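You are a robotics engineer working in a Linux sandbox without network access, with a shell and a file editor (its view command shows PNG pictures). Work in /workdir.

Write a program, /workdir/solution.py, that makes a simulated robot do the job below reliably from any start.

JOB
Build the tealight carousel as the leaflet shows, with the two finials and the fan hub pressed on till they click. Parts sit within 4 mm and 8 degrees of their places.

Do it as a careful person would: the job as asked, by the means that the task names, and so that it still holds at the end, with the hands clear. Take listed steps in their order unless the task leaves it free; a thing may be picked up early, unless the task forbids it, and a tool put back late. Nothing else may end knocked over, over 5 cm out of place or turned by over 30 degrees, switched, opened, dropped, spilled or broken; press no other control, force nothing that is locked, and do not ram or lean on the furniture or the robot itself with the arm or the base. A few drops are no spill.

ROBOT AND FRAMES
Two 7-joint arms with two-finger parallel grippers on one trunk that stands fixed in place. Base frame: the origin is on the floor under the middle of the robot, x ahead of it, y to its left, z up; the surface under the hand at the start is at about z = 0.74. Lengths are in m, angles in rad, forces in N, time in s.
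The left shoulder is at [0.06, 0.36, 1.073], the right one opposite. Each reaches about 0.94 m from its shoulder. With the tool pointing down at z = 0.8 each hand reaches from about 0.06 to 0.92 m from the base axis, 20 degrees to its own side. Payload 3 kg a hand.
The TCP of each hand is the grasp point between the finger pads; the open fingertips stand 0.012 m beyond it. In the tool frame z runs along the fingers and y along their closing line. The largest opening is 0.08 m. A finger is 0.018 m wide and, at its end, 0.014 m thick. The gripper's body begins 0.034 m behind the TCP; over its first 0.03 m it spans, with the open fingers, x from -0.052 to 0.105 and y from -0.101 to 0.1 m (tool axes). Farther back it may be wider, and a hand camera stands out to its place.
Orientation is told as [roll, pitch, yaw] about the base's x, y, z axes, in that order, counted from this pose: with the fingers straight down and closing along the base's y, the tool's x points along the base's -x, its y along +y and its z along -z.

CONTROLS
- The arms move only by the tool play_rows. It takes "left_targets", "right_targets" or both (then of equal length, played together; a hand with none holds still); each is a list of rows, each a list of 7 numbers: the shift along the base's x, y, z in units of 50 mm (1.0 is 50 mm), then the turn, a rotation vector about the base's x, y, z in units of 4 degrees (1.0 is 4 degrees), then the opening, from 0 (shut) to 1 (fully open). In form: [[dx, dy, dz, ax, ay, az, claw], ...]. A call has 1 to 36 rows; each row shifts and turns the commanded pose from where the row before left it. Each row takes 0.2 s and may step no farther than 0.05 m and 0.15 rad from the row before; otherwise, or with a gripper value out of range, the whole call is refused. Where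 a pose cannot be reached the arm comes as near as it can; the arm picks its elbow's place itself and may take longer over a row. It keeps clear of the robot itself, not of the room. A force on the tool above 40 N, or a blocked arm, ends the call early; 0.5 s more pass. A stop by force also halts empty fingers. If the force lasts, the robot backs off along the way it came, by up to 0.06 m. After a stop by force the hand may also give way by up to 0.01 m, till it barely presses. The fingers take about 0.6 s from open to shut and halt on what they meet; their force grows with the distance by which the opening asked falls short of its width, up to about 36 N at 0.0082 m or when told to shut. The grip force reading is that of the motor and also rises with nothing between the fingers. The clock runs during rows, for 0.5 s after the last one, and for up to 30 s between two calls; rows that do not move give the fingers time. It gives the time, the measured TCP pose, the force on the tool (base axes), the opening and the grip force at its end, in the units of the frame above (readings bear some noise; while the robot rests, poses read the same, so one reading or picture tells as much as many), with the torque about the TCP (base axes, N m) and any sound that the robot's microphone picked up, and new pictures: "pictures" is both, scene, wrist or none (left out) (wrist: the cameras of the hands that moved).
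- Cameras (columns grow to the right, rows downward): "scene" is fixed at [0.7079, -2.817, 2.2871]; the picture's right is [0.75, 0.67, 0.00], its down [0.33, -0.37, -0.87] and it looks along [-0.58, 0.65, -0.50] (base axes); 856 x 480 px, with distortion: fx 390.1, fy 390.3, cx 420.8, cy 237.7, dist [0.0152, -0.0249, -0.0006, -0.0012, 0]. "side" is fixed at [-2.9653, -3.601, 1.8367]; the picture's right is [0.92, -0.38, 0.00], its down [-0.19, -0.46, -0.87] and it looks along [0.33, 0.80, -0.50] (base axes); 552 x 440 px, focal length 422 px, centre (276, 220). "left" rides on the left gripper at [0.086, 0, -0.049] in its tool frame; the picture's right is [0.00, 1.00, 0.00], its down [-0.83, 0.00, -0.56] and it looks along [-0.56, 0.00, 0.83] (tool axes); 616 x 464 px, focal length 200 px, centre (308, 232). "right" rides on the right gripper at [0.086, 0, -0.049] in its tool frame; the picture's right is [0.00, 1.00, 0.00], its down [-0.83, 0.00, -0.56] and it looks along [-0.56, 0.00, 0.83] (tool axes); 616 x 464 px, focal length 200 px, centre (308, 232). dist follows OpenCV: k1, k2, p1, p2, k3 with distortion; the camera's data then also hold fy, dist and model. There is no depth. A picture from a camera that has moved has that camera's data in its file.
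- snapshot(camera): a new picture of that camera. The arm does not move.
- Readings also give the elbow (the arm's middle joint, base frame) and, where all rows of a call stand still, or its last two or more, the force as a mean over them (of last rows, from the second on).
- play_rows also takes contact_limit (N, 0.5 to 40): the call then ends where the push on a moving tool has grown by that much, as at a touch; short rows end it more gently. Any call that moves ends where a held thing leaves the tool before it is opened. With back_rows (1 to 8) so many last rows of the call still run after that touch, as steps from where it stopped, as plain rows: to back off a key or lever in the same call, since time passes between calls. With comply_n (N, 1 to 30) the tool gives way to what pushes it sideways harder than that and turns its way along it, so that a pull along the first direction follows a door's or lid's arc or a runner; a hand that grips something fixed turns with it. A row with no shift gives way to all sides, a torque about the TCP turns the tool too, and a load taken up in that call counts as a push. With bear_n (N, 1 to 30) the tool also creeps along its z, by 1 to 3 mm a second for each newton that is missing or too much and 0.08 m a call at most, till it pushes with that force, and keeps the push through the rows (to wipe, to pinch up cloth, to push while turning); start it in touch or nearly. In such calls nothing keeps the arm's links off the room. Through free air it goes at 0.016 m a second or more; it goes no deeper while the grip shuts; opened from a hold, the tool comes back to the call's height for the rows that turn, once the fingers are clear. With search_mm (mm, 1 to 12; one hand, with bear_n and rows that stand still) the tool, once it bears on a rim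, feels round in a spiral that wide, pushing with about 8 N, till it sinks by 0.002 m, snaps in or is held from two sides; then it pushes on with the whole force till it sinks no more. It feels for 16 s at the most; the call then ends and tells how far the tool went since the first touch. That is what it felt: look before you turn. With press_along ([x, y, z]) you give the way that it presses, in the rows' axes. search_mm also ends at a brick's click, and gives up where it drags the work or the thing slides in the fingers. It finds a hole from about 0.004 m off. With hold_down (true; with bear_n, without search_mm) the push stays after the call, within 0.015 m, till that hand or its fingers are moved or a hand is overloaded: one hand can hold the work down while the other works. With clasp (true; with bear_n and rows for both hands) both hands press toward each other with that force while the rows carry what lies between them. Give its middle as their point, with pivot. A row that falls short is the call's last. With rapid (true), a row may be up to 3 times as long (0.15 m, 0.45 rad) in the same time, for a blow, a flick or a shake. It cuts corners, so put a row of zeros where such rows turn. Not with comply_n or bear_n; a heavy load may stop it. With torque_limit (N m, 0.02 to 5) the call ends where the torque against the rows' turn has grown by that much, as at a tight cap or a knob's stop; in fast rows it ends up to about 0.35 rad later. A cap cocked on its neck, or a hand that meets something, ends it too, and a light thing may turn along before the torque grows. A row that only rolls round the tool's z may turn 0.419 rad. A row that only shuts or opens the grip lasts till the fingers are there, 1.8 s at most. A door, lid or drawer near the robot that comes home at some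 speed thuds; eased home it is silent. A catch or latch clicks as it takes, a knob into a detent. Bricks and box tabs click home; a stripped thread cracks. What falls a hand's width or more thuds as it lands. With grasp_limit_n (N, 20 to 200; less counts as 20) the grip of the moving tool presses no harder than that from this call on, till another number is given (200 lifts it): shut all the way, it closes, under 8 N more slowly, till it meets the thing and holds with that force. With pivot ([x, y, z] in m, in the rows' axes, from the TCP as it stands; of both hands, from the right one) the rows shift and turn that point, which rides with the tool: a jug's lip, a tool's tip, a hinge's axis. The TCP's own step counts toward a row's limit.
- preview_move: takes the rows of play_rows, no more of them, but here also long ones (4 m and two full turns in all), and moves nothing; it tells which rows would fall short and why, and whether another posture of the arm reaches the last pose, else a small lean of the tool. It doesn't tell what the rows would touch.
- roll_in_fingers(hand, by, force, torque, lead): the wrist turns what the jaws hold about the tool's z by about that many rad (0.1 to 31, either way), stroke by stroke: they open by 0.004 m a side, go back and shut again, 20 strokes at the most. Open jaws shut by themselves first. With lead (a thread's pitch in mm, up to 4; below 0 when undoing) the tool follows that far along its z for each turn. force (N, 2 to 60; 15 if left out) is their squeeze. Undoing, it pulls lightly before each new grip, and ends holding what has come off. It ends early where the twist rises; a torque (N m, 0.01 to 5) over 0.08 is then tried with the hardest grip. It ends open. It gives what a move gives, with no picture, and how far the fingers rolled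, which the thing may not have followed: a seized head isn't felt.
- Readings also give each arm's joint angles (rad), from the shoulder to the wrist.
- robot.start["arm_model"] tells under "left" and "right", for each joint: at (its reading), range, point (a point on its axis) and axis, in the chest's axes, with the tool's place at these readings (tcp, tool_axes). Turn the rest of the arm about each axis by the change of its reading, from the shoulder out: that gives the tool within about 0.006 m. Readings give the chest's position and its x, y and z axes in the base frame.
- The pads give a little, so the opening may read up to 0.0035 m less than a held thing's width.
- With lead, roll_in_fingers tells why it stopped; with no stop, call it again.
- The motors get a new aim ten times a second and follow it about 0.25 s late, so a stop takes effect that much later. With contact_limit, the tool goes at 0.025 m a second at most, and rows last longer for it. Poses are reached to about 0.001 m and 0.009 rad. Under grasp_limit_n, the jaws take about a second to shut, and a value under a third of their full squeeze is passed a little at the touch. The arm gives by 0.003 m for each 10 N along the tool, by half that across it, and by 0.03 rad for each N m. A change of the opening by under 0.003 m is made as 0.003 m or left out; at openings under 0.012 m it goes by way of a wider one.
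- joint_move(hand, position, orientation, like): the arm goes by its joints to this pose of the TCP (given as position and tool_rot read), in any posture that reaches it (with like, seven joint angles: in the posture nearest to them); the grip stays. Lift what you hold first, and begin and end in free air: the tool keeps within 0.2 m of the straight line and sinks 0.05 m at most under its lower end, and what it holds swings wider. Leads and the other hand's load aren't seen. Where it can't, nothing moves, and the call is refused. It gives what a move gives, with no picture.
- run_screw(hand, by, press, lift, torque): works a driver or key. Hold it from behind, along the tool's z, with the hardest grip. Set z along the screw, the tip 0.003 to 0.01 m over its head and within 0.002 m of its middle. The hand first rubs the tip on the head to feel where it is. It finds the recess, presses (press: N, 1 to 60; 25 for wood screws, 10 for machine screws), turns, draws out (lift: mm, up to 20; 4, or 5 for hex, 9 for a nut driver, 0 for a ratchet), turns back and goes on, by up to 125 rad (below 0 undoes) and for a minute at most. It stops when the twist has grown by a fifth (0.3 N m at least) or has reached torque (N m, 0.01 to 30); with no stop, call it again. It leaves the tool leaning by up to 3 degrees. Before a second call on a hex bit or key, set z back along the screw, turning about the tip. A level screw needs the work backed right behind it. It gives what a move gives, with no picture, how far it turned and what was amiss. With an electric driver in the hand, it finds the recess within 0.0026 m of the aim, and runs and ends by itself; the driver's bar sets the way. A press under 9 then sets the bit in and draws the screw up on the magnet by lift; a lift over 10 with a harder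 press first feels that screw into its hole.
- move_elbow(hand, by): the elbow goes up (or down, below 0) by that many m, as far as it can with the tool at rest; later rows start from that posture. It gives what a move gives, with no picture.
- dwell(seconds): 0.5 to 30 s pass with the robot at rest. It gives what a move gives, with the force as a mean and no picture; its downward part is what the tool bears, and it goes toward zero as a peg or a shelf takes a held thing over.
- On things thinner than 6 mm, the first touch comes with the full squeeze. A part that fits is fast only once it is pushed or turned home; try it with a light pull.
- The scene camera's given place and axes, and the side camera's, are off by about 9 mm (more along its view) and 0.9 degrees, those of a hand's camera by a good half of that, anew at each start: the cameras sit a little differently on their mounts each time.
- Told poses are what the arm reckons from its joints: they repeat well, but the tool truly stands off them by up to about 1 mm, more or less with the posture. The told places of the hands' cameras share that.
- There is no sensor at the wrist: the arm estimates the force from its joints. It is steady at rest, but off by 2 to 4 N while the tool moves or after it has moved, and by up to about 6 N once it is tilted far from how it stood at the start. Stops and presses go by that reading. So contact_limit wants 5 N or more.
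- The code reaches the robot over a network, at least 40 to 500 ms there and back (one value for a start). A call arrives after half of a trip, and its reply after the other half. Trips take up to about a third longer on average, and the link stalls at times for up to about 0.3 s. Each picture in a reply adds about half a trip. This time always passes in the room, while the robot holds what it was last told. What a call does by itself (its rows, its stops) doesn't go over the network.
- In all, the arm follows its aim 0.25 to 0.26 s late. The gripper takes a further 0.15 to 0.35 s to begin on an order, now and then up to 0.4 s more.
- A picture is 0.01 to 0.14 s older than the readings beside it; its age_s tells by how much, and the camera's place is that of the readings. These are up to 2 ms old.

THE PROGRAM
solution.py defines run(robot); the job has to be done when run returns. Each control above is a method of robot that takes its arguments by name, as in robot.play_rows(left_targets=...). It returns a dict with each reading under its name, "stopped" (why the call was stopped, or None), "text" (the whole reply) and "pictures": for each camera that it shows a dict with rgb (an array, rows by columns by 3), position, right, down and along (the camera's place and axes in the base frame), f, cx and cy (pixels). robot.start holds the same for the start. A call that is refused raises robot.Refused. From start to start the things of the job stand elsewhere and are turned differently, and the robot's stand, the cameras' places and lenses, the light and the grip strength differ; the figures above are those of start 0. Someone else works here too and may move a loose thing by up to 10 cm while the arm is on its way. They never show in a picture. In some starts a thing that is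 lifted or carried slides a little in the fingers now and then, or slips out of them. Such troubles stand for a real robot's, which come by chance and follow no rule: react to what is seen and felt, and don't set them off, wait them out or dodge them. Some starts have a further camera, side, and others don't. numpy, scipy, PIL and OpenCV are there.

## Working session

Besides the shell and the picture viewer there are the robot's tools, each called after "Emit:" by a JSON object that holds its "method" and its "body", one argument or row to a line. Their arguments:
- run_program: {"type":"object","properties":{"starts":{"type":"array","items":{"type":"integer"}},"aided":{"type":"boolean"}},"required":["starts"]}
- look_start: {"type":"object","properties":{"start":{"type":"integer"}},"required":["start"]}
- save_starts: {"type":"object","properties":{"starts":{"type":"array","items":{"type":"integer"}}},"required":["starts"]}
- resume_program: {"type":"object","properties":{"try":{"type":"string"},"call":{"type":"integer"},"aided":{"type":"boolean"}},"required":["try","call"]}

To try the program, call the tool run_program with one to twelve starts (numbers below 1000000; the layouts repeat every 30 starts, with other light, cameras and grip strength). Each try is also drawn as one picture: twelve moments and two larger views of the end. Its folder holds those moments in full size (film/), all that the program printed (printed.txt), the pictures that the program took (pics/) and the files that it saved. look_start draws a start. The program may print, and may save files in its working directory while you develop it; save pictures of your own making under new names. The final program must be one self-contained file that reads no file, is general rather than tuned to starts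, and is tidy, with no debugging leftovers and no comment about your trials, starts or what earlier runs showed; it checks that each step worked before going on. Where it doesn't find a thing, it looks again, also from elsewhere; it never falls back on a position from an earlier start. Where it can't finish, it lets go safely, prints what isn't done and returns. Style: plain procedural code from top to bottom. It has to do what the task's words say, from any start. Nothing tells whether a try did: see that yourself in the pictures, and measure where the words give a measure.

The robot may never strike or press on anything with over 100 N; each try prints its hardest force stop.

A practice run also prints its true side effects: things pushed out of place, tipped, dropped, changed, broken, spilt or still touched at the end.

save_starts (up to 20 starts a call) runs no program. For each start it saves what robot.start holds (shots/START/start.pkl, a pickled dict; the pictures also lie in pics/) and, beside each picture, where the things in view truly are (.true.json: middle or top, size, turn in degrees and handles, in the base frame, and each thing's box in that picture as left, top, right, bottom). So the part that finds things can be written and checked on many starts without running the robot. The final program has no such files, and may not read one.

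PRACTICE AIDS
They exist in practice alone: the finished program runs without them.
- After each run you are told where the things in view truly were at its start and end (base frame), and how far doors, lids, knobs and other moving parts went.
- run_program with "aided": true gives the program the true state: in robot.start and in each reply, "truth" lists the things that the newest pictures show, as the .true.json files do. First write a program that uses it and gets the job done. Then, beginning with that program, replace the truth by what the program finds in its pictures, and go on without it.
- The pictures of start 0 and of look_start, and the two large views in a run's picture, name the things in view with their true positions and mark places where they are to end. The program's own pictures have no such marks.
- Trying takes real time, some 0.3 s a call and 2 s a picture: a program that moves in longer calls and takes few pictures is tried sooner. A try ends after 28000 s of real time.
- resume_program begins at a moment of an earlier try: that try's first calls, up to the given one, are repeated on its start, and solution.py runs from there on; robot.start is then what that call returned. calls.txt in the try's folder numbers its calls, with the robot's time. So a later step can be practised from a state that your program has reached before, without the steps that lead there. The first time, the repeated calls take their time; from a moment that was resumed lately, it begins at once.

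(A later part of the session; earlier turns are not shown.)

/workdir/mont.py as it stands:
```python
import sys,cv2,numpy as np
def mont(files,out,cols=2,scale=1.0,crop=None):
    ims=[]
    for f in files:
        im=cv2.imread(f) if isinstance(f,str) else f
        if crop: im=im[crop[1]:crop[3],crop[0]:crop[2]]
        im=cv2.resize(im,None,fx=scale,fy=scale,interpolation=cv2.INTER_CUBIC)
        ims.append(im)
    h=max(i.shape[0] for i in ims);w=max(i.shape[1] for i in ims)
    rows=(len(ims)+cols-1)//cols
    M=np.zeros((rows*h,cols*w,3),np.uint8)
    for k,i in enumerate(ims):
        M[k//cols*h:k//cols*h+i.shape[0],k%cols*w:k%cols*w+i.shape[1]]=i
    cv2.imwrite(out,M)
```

```bash
cd /workdir && ls runs/056_start198/pics/*.png | sed 's#.*/##' | tr '\n' ' '; echo; ls runs/056_start203/pics/*.png | sed 's#.*/##' | tr '\n' ' '
```

```text
000_left.png 000_right.png 000_scene.png 000_side.png 001_left.png 002_right.png 008_right.png 012_right.png 016_right.png 020_right.png 024_right.png 027_right.png 031_right.png 035_right.png 039_right.png 048_left.png 052_left.png 056_left.png 060_left.png 064_left.png 067_left.png 071_left.png 075_left.png 079_left.png 083_left.png 086_left.png 092_left.png 096_left.png 105_left.png 108_left.png 111_left.png 117_left.png 123_left.png 126_left.png 135_left.png 138_left.png 141_left.png 147_left.png 153_left.png 156_left.png 165_left.png 174_right.png 177_right.png 181_right.png 184_right.png 193_left.png 197_left.png 205_left.png 208_left.png 212_left.png 217_left.png 221_left.png 224_left.png 227_left.png 230_left.png 234_left.png 237_left.png 247_left.png 250_left.png 253_left.png 256_left.png 262_left.png 265_left.png 273_left.png 283_right.png 286_right.png 289_right.png 292_right.png 303_left.png 306_left.png 314_left.png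 317_left.png 321_left.png 326_left.png 335_right.png 338_right.png 347_right.png 350_right.png 353_right.png 358_right.png 364_right.png 367_right.png 375_right.png 378_right.png 381_right.png 387_right.png 397_left.png 400_left.png 409_left.png 412_left.png 415_left.png 420_left.png 426_left.png 429_left.png 438_left.png 441_left.png 444_left.png 449_left.png 455_left.png 458_left.png 466_left.png 469_left.png 472_left.png 477_left.png 482_left.png 486_left.png 494_left.png 497_left.png 500_left.png 505_left.png 510_left.png 513_left.png 522_left.png 525_left.png 528_left.png 531_left.png 537_left.png 542_left.png 545_left.png 553_left.png 556_left.png 560_left.png 570_left.png 573_left.png 581_left.png 584_left.png 587_left.png 599_left.png 602_left.png 610_left.png 613_left.png 616_left.png 627_left.png 630_left.png 639_left.png 642_left.png 645_left.png 648_left.png 653_left.png 658_left.png 661_left.png 669_left.png 672_left.png 675_left.png 679_left.png 684_left.png 689_left.png 692_left.png 700_left.png 703_left.png 706_left.png 709_left.png 714_left.png 719_left.png 723_left.png 731_left.png 734_left.png 737_left.png 740_left.png 745_left.png 750_left.png 753_left.png 761_left.png 765_left.png 768_left.png 771_left.png 776_left.png 782_left.png 785_left.png 793_left.png 796_left.png 799_left.png 802_left.png 807_left.png 
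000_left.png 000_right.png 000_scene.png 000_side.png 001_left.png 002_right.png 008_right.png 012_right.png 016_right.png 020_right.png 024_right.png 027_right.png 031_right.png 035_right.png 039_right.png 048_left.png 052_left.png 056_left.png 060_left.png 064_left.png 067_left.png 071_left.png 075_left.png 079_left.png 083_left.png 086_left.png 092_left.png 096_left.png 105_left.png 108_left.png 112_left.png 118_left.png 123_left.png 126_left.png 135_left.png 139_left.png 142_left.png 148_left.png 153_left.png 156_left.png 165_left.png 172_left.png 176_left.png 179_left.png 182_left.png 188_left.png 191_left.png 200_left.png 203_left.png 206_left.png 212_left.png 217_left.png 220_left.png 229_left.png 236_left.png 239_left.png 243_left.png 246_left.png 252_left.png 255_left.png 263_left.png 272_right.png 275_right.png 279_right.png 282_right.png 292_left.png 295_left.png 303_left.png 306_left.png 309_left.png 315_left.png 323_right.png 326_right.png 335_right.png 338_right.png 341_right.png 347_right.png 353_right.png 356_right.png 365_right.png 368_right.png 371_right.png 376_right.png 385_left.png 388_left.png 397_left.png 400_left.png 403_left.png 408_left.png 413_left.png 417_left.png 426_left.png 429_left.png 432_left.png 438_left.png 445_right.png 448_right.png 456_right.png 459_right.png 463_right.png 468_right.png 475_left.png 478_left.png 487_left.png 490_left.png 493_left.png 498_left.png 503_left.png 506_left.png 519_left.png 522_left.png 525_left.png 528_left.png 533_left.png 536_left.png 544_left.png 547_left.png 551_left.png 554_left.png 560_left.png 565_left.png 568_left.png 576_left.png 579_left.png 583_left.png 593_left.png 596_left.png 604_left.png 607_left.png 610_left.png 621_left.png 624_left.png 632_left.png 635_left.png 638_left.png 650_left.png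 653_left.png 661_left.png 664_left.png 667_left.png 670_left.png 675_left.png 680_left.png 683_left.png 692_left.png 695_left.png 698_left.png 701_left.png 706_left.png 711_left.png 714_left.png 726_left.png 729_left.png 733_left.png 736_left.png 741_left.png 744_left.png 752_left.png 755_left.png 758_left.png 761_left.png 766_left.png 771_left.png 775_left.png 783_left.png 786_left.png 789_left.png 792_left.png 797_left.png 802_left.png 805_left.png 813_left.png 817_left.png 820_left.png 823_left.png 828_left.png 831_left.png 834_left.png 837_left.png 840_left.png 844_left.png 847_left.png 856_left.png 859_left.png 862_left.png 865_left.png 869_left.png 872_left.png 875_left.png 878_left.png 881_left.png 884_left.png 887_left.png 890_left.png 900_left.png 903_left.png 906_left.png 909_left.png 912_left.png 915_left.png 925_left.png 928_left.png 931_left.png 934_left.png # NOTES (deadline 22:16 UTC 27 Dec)
```

```bash
cd /workdir && cat src/h_job.py
```

```text
# ---------------------------------------------------------------- building

# The pins that stand out of the beam and take the parts that click, in those parts' frames.
PINS = {"finial": dict(pieces=[("beech", turned((3.9, 1), (3.9, 7), (3.1, 8)))], holes=[]),
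        "hub": dict(pieces=[("brass", turned((2.7, -16), (2.7, 7), (1.9, 8)))], holes=[])}
# The beam and the vanes hide their places, which are therefore looked at from both sides.
SIDE_LOOKS = {"beam": [0.045, -0.045], "vane": [0.075, -0.075]}
SETBACKS = 18


def holding(hand):
    held = ARMS[hand]["held"]
    return held is not None and abs(STATE["reply"][hand + "_width"] + 0.001 - held["width"]) < 0.003


def inspect(hand, view):
    """Measures how the held part lies in the fingers, where it may slide, swing or come square. Tells if it could."""
    held, tool = ARMS[hand]["held"], view["tool"]
    plumb = tool @ frame(pitch=np.degrees(np.arctan2(-tool[2, 0], -tool[2, 2])))
    skew = np.degrees(held["hold"][1, 2] * np.cross([0, 1, 0], held["hold"][:3, 2]))
    holds = [held["hold"]] + [nudged(np.eye(4), np.r_[0, 0, 0, skew]) @ held["hold"]] * int(norm(skew) > 4)
    starts = [plumb @ frame(slide * MM * UP, pitch=swing) @ inv(plumb) @ tool @ hold
              for hold in holds for slide in (0, 7, 14, -7, -14) for swing in (0, 11, -11, 22, -22)]
    pose, good = best_fit([view], bare(PARTS[held["kind"]]), starts, [0.3, 1, 4, max(norm(skew) / 3, 1), 8, 1], plumb)
    note("inspect", held["kind"], round(good, 2), (step_between(held["hold"], inv(tool) @ pose) / [MM, MM, MM, 1, 1, 1]).round(1))  #DEV
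    record("inspect", held, [view], pose, good)  #DEV
    if good > 0.3:
        held.update(hold=inv(tool) @ pose, pose=pose)
    return good > 0.3 and holding(hand)


def let_go(hand):
    """Opens the fingers and takes them up and off the part."""
    held = ARMS[hand]["held"]
    held["pose"] = tool_now(hand) @ held["hold"]
    grip(hand, max(opening_for(held["kind"]), min(STATE["reply"][hand + "_width"] + 0.01, 0.08)))
    ARMS[hand]["held"] = None
    move(hand, raised(aim_of(hand), 0.035), stride=0.006)


def reach_for(hand, thing, grasp):
    """Looks at a part from close by and lowers the fingers to this pose on it. Tells if they got there."""
    tool = thing["pose"] @ grasp
    views = look_from(hand, tool @ frame([-0.07, 0.02, -0.06])) + look_from(hand, raised(tool, 0.04))
    if not views or not locate(thing, views):
        return False
    tool = thing["pose"] @ grasp
    if not travel(hand, raised(tool, 0.03)) or move(hand, tool, stride=0.005, contact_limit=7)["stopped"]:
        note("pick blocked")  #DEV
        move(hand, raised(aim_of(hand), 0.04), stride=0.01)
        return False
    return True


def take(hand, thing, grasp):
    """Shuts the fingers on a part. Tells if they hold it."""
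    kind = thing["kind"]
    ARMS[hand]["opening"] = opening_for(kind)
    if not reach_for(hand, thing, grasp):
        return False
    hold = inv(grasp)
    hold[[0, 2], 3] = (inv(tool_now(hand)) @ thing["pose"])[[0, 2], 3]
    thing.update(hold=hold, width=round(GRIPS[kind][1] * MM, 3), source=thing["pose"])
    ARMS[hand]["held"] = thing
    grip(hand, 0)
    if not holding(hand):
        let_go(hand)
    return holding(hand)


def pick(hand, thing, grasp):
    """Takes a part out of where it lies. Tells if it is in the hand."""
    if take(hand, thing, grasp):
        move(hand, raised(aim_of(hand), min(entry_of(thing["kind"]), 0.014) + 0.008), stride=0.004)
        if not holding(hand):
            let_go(hand)
    return holding(hand)


def press(hand, force, rows, **options):
    """Pushes the held part down. Tells if it clicked."""
    heard = play(hand, [aim_of(hand)] * rows, bear_n=force, press_along=[0, 0, -1], **options).get("heard", "")
    return "snap" in heard or "click" in heard


def insert(hand, goal):
    """Lowers the held part into its place, presses it home and notes if it clicked. Tells if it went in."""
    thing = ARMS[hand]["held"]
    kind = thing["kind"]
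    deep_enough = goal[2, 3] + (0.0055 if kind in PINS else 0.0025)
    clicked = press(hand, 10, 30 if kind == "beam" else 18)
    note("inserted", kind, (tool_now(hand)[:3, 3] - goal[:3, 3]) / MM)  #DEV
    if holding(hand) and not clicked and tool_now(hand)[2, 3] > deep_enough:
        clicked = press(hand, 10, 10, search_mm=3)
        note("felt", (tool_now(hand)[:3, 3] - goal[:3, 3]) / MM)  #DEV
    if not holding(hand) or not clicked and tool_now(hand)[2, 3] > deep_enough:
        return False
    if kind in PINS:
        thing["clicked"] = clicked or any(press(hand, force, 12) for force in (15, 20, 25, 30, 30))
    return True


def sight_place(kind, host, spot, views):
    """Measures where the held part has to go; None if what it goes on is not there."""
    if kind in PINS:
        beam = known("beam")[0]
        place = host["pose"] @ spot
        place = frame(place[:3, 3] if host is beam else beam["pose"][:3, 3] + 29 * MM * UP, heading(place[:, 0]))
        views = unhidden(views, beam, *known("pillar"), *known("turntable"))
        pose, good = fit(views, PINS[kind], place, [2, 2, 0, 0, 0, 0], (7, 4, 3, 2))
        note("pin", round(good, 2), (pose[:3, 3] - place[:3, 3]) / MM)  #DEV
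        record("pin", ARMS[views[-1]["hand"]]["held"], views, pose, good)  #DEV
        if good > 0.4 and apart(pose, place) < 0.004:
            return pose
        return place if in_place(beam, views) else None
    if kind != "beam":
        return host["pose"] @ spot if locate(host, views) else None
    if not all([locate(thing, views) for thing in known("pillar") + known("turntable")]):
        return None
    first, second = (apply(pillar["pose"], 112 * MM * UP) for pillar in known("pillar"))
    yaw = heading((host["pose"] @ spot)[:, 0])
    note("pins", first, second, "tip", apply(known("turntable")[0]["pose"], 0.13 * UP), norm(first - second))  #DEV
    return frame((first + second) / 2 - 17 * MM * UP, yaw + wrapped(heading(second - first) - yaw, 180))


def put(hand, host, spot):
    """Fits the held part at a spot on its host and lets go of it. Tells if it went in."""
    thing, place, views = ARMS[hand]["held"], host["pose"] @ spot, []
    kind, entry = thing["kind"], entry_of(thing["kind"])
    for aside in SIDE_LOOKS.get(kind, [0.04]):
        if holding(hand):
            views += look_from(hand, raised(place, entry) @ inv(thing["hold"]) @ frame([-0.04, aside, -0.035]))
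    for above in (0.03, 0.007):
        if not (holding(hand) and travel(hand, raised(place, entry + above) @ inv(thing["hold"]))):
            return False
        views.append(view_here(hand))
        place = sight_place(kind, host, spot, views) if inspect(hand, views[-1]) else None
        if place is None or lean_of(place @ inv(thing["hold"])) > MOST_LEAN:
            return False
    goal = place @ inv(thing["hold"])
    if kind == "beam":
        tip = apply(known("turntable")[0]["pose"], 0.13 * UP)
        move(hand, shifted(goal, np.r_[(tip - place[:3, 3])[:2], entry + 0.003]), stride=0.01, still=1)
        move(hand, raised(goal, 0.022), stride=0.003, contact_limit=8)
    else:
        move(hand, raised(goal, entry + 0.003), stride=0.01, still=1)
    note("over", (step_between(goal, tool_now(hand)) / [MM, MM, MM, 1, 1, 1]).round(1))  #DEV
    if not (holding(hand) and insert(hand, goal)):
        move(hand, raised(aim_of(hand), entry + 0.015), stride=0.004)
        return False
    let_go(hand)
    thing.update(host=host, pose=host["pose"] @ spot if kind in ("beam", "pillar") else place)
    return True


def set_down(hand, *places):
    """Lowers the held part till it touches, at the first of these places that the hand gets to, and lets go of it."""
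    held = ARMS[hand]["held"]
    for place in places:
        if holding(hand) and travel(hand, raised(place, 0.03) @ inv(held["hold"])):
            inspect(hand, view_here(hand))
            break
    if holding(hand):
        down = (place @ inv(held["hold"]))[2, 3] - aim_of(hand)[2, 3] - 0.002
        move(hand, raised(aim_of(hand), down), stride=0.004, contact_limit=6)
    let_go(hand)


def is_seated(hand, thing):
    """Whether a part that the hand has just fitted is seen in its place, unless it has been felt to go onto its pin."""
    return thing["kind"] in PINS or thing["host"]["kind"] == STEPS[thing["kind"]][0] and (
        in_place(thing, [view_here(hand)]) or in_place(thing, look_round(middle_of(thing))))


def press_again(thing):
    """Presses a part that sits on its pin but hasn't clicked, in a new hold with the fingertips above its foot."""
    thing["pose"] = raised(thing["pose"], 0.002)
    choice = plan(thing, [dict(cost=0, pose=pose) for pose in alike(thing["kind"], thing["pose"])], 0)
    if choice:
        hand, thing["pose"], grasp, _ = choice
        if take(hand, thing, raised(grasp, max(0.015 - grasp[2, 3], 0))):
            insert(hand, tool_now(hand))
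            let_go(hand)


def carry_over(hand, thing, grasp, target):
    """Takes a part to its target. Tells if it then sits in its place on the carousel."""
    host, tool = target["host"], thing["pose"] @ grasp
    if not pick(hand, thing, grasp):
        UNREACHABLE[hand].append(tool)
        return False
    if host is None:
        set_down(hand, target["pose"], thing["source"])
        return False
    spot = inv(host["pose"]) @ target["pose"]
    for _ in range(3):
        if put(hand, host, spot):
            return is_seated(hand, thing)
        if not holding(hand):
            break
        look_round(known("base")[0]["pose"][:3, 3])
    else:
        UNREACHABLE[hand].append(tool)
    set_down(hand, thing["source"])
    return False


def ways_out(thing):
    """Yields short, clear slides of a part, no nearer to the table's edge; first those to where it can be grasped."""
    kind, pose, around = thing["kind"], thing["pose"], others(thing)
    steps = [length * toward(angle) for length in (0.02, 0.045) for angle in range(0, 360, 30)]
    steps = [step for step in steps if (step[0] > -0.001 or pose[0, 3] > 0.47) and all(
        gap(solid_of(kind), shifted(pose, share * step + 0.003 * UP), around) > 0.001 for share in (0.3, 0.6, 1))]
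    steps.sort(key=lambda step: abs(pose[0, 3] + step[0] - 0.55) + np.random.uniform(0, 0.015))
    for step in steps:
        thing["pose"] = shifted(pose, step)
        choice = choose(thing, alike(kind, thing["pose"]), free_places(kind) + spare_places(thing, [tilt(pose)]), 0)
        thing["pose"] = pose
        if choice:
            yield step
    yield from steps


def lowest(points):
    return points[points[:, 2] < points[:, 2].min() + 0.001].mean(axis=0)


def plan_drag(thing):
    """A hand, the pose of its shut fingers over a part's top and a slide that they can make, if there is any."""
    top = -lowest(-apply(thing["pose"], solid_of(thing["kind"])["points"]))
    tools = [frame(top + 0.003 * UP, *angles) @ FINGERS_DOWN
             for angles in product(range(0, 360, 15), range(-48, 49, 12), range(-24, 25, 12))]
    tools = np.array([shifted(tool, tool[:3, 3] - lowest(apply(tool, np.vstack(finger_pieces(0))))) for tool in tools])
    for step in ways_out(thing):
        for hand in sorted(HANDS, key=lambda each: norm(top - SHOULDERS[each])):
            costs = [cost + crowding(shifted(tool, step), 0, others(thing)) if cost < np.inf else cost
                     for tool, cost in zip(tools, strains(hand, tools))]
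            best = easiest(tools, costs, np.inf, 0, others(thing))[0]
            if best is not None:
                return hand, tools[best], step
    return None


def drag(thing):
    """Slides or tips a part that no grasp will take, with the shut fingers on its top."""
    choice = plan_drag(thing)
    if choice is None:
        return
    hand, tool, step = choice
    ARMS[hand]["opening"] = 0
    if reach_for(hand, thing, inv(thing["pose"]) @ tool):
        say("drag", thing["kind"], "at call", len(LOG) + OFFSET[0], step.round(3))  #DEV
        press(hand, 6, 8)
        move(hand, shifted(aim_of(hand), 1.15 * step), stride=0.002, bear_n=6, press_along=[0, 0, -1])
        move(hand, raised(aim_of(hand), 0.04), stride=0.01)


def next_move(kind):
    """The part to take next and the plan for it: to its place if possible, else to where it can be taken anew.

    Tealights that stand go before those on their rims and make room for them; of other parts a fallen one goes first.
    """
    queue = sorted(loose(kind), key=lambda thing: tilt(thing["pose"]) // 10, reverse=kind != "tealight")
    for thing in queue:
        unsink(thing)
    for roll, thing in product(ROLLS, queue):
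        for targets in destinations(thing):
            choice = plan(thing, targets, roll)
            if choice:
                return thing, choice
    return None, None


def wanting():
    """The kinds of which not all are in their places, in the leaflet's order."""
    return [kind for kind in STEPS if sum(bool(thing["host"]) for thing in known(kind)) < KIT[kind][0]]


def unclicked(kind):
    return [thing for thing in known(kind) if kind in PINS and thing["host"] and not thing.get("clicked")]


def unblock(kind, again):
    """Finds a part that no grasp will take anew. It drags the part first if it has fallen over or this didn't help."""
    for poses in UNREACHABLE.values():
        poses.clear()
    thing = (loose(kind) + known("base"))[0]
    if thing["kind"] == kind:
        if again or tilt(thing["pose"]) > 10:
            drag(thing)
        STATE["things"] = others(thing)
    search(middle_of(thing), [kind])


def fit_all(kind):
    """Fits the parts of a kind. After a setback it finds the part anew and goes on. Tells if all are in place."""
    setbacks, blocked = 0, False
    while kind in wanting() and setbacks < SETBACKS:
        checkpoint(kind)  #DEV
        thing, choice = next_move(kind)
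        if choice is None:
            setbacks += 4
            unblock(kind, blocked)
        else:
            hand, thing["pose"], grasp, target = choice
            if not carry_over(hand, thing, grasp, target):
                setbacks += 1
                say("setback", kind, "at call", len(LOG) + OFFSET[0], "shunt" if target["host"] is None else "")  #DEV
                STATE["things"] = others(thing)
                search(middle_of(thing), [kind])
        blocked = choice is None
    for thing in unclicked(kind):
        press_again(thing)
    return kind not in wanting()


def build():
    """Finds the kit and goes through the leaflet's steps as far as they succeed."""
    if take_stock():
        for kind in STEPS:
            if not fit_all(kind):
                break


def withdraw():
    """Sets down what the hands still hold and takes them clear of the work."""
    for hand in HANDS:
        if ARMS[hand]["held"]:
            set_down(hand, ARMS[hand]["held"]["source"])
        park(hand)


def run(robot):
    STATE.update(robot=robot, reply=robot.start)
    for task in (build, withdraw):
        try:
            task()
        except robot.Refused as refusal:
            print("The robot refused a move:", refusal)
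    undone = wanting() + [kind + " (no click was heard)" for kind in PINS if unclicked(kind)]
    print("Not done: " + ", ".join(undone) if undone else "The carousel is built.")
```

```bash
cd /workdir && python3 -c "
from mont import mont
import cv2
fs=['runs/056_start198/pics/%s.png'%n for n in ['387_right','420_left','449_left','494_left']]
mont([cv2.rotate(cv2.imread(f),cv2.ROTATE_180) for f in fs],'v/r.png',2,1.2)
fs=['runs/056_start203/pics/%s.png'%n for n in ['661_left','664_left','667_left','670_left','675_left','680_left']]
import os
print([os.path.exists(f) for f in fs])
mont([cv2.rotate(cv2.imread(f),cv2.ROTATE_180) for f in fs],'v/r2.png',3,0.9)
"
```

```text
[True, True, True, True, True, True]
```

View /workdir/v/r.png

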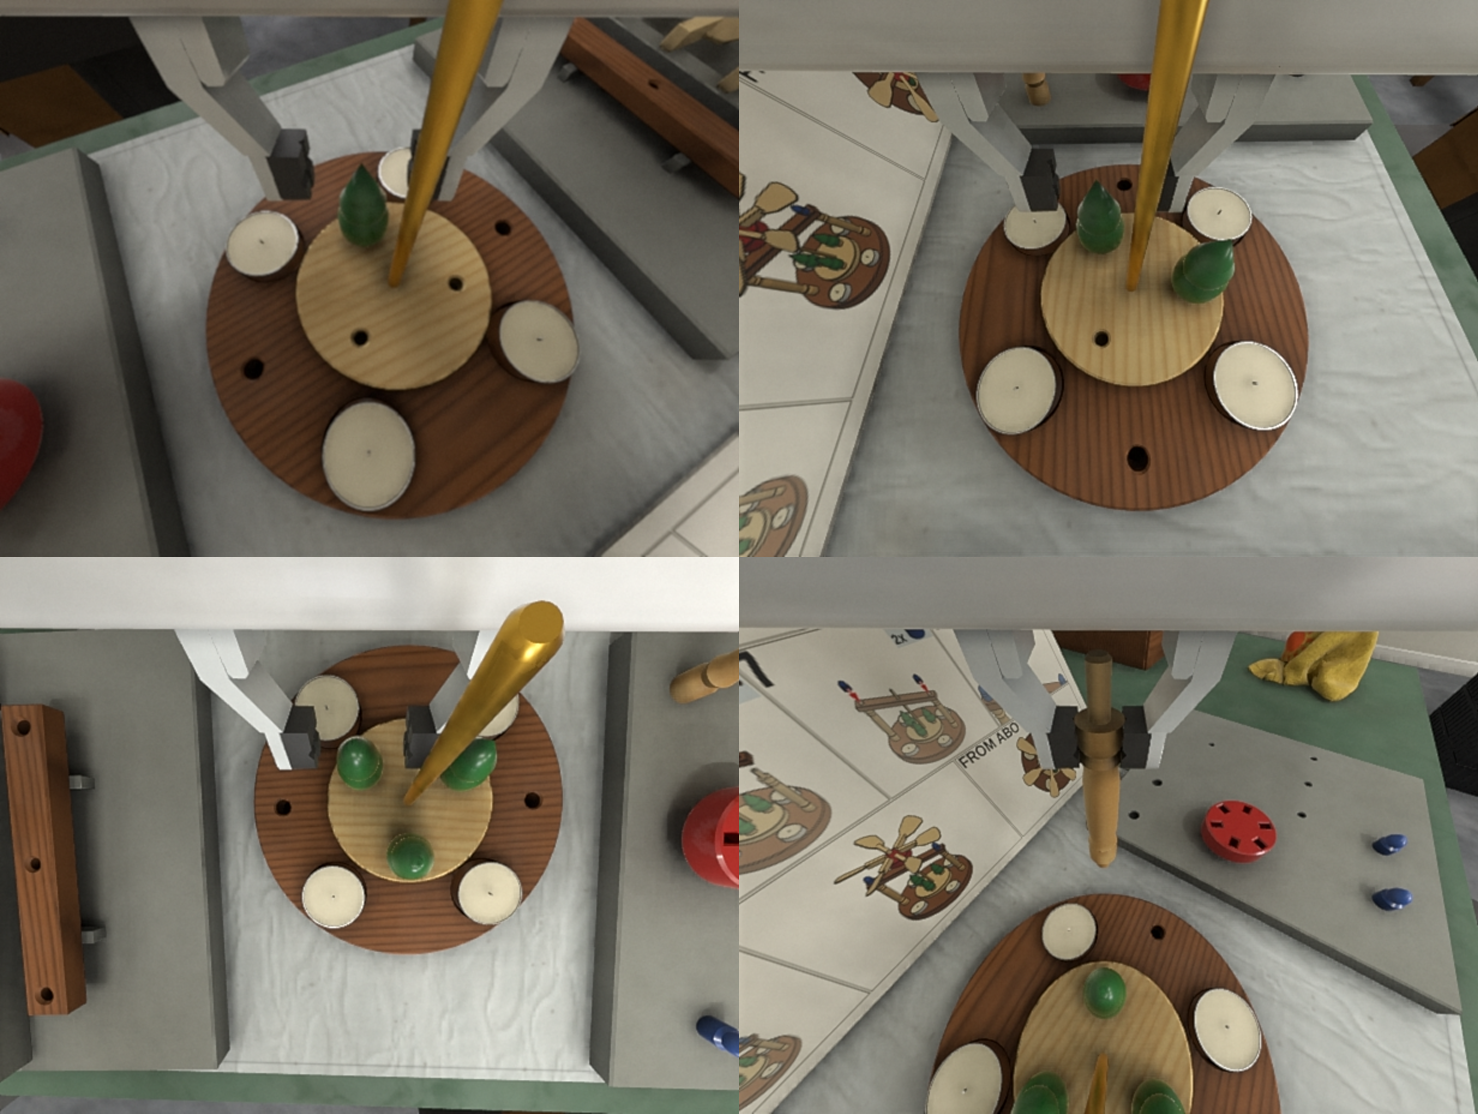

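```bash
cd /workdir && python3 -c "
from mont import mont
import cv2,glob
ims=[]
for s in range(197,209):
    fs=sorted(glob.glob('runs/056_start%d/pics/*.png'%s),key=lambda f:int(f.split('/')[-1].split('_')[0]))
    f=fs[-1] if s!=203 else [f for f in fs if '828_' in f][0]
    im=cv2.rotate(cv2.imread(f),cv2.ROTATE_180)
    cv2.putText(im,str(s),(10,30),0,1,(0,0,255),2)
    ims.append(im)
mont(ims,'v/r.png',4,0.7)
"
```

```text
(no output)
```

View /workdir/v/r.png

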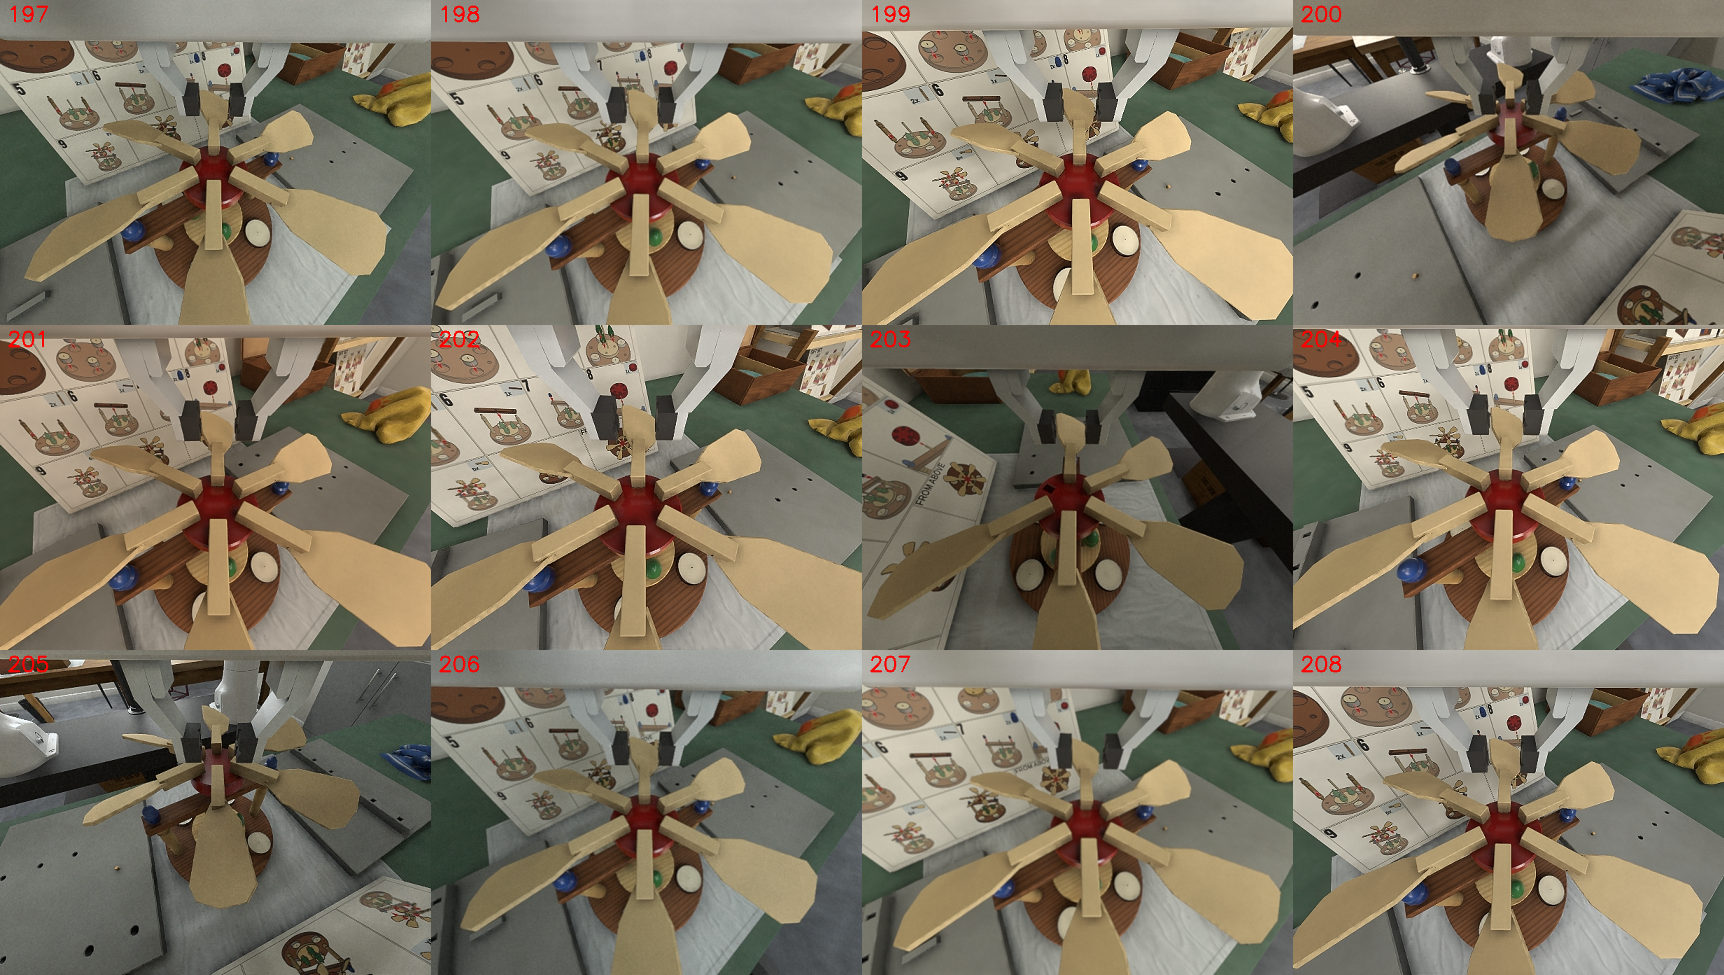

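```bash
cd /workdir && python3 -c "
from mont import mont
import cv2,glob
ims=[]
for n in ['680_left','683_left','692_left','695_left','698_left','701_left','706_left','711_left','714_left','726_left','729_left','733_left']:
    im=cv2.rotate(cv2.imread('runs/056_start203/pics/%s.png'%n),cv2.ROTATE_180)
    cv2.putText(im,n,(10,30),0,1,(0,0,255),2)
    ims.append(im)
mont(ims,'v/r.png',4,0.75)
"; for s in 201 202 206; do ls runs/056_start$s/pics/*.png | sed 's#.*/##' | tr '\n' ' ' | cut -c 900-1700; echo; done; cat runs/056_start203/pics/692_left.json | head -c 700
```

```text
left.png 313_right.png 316_right.png 324_right.png 328_right.png 331_right.png 336_right.png 341_right.png 345_right.png 353_right.png 356_right.png 359_right.png 365_right.png 370_right.png 373_right.png 381_right.png 384_right.png 388_right.png 393_right.png 400_left.png 403_left.png 412_left.png 415_left.png 418_left.png 421_left.png 428_left.png 433_left.png 436_left.png 444_left.png 447_left.png 450_left.png 461_left.png 464_left.png 472_left.png 475_left.png 478_left.png 489_left.png 492_left.png 508_right.png 511_right.png 514_right.png 517_right.png 522_right.png 525_right.png 534_right.png 537_right.png 540_right.png 555_left.png 558_left.png 566_left.png 569_left.png 572_left.png 575_left.png 580_left.png 585_left.png 589_left.png 597_left.png 600_left.png 603_left.png 606_left.pn

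8_right.png 313_right.png 319_right.png 322_right.png 330_right.png 334_right.png 337_right.png 342_right.png 352_left.png 355_left.png 364_left.png 367_left.png 370_left.png 375_left.png 380_left.png 384_left.png 392_left.png 395_left.png 398_left.png 403_left.png 411_right.png 414_right.png 422_right.png 425_right.png 428_right.png 434_right.png 441_left.png 444_left.png 453_left.png 456_left.png 459_left.png 462_left.png 468_left.png 473_left.png 476_left.png 485_left.png 488_left.png 491_left.png 502_left.png 506_left.png 514_left.png 517_left.png 520_left.png 530_left.png 534_left.png 542_left.png 545_left.png 548_left.png 561_left.png 564_left.png 572_left.png 575_left.png 578_left.png 581_left.png 586_left.png 591_left.png 595_left.png 603_left.png 606_left.png 609_left.png 612_left.

ght.png 304_right.png 309_right.png 312_right.png 321_right.png 324_right.png 327_right.png 333_right.png 343_left.png 346_left.png 355_left.png 359_left.png 362_left.png 367_left.png 375_right.png 378_right.png 386_right.png 389_right.png 392_right.png 398_right.png 403_right.png 406_right.png 414_right.png 417_right.png 420_right.png 426_right.png 433_left.png 436_left.png 445_left.png 448_left.png 451_left.png 454_left.png 460_left.png 466_left.png 469_left.png 477_left.png 480_left.png 483_left.png 494_left.png 497_left.png 505_left.png 508_left.png 511_left.png 522_left.png 525_left.png 533_left.png 536_left.png 539_left.png 551_left.png 554_left.png 562_left.png 565_left.png 568_left.png 571_left.png 576_left.png 581_left.png 585_left.png 593_left.png 596_left.png 599_left.png 602_lef

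{"position": [0.5904, 0.2224, 1.0168], "right": [0.5431, 0.8397, -0.0027], "down": [0.6955, -0.448, 0.5618], "along": [0.4705, -0.3071, -0.8273], "f": 200.3, "cx": 308.0, "cy": 232.0, "age_s": 0.022}
```

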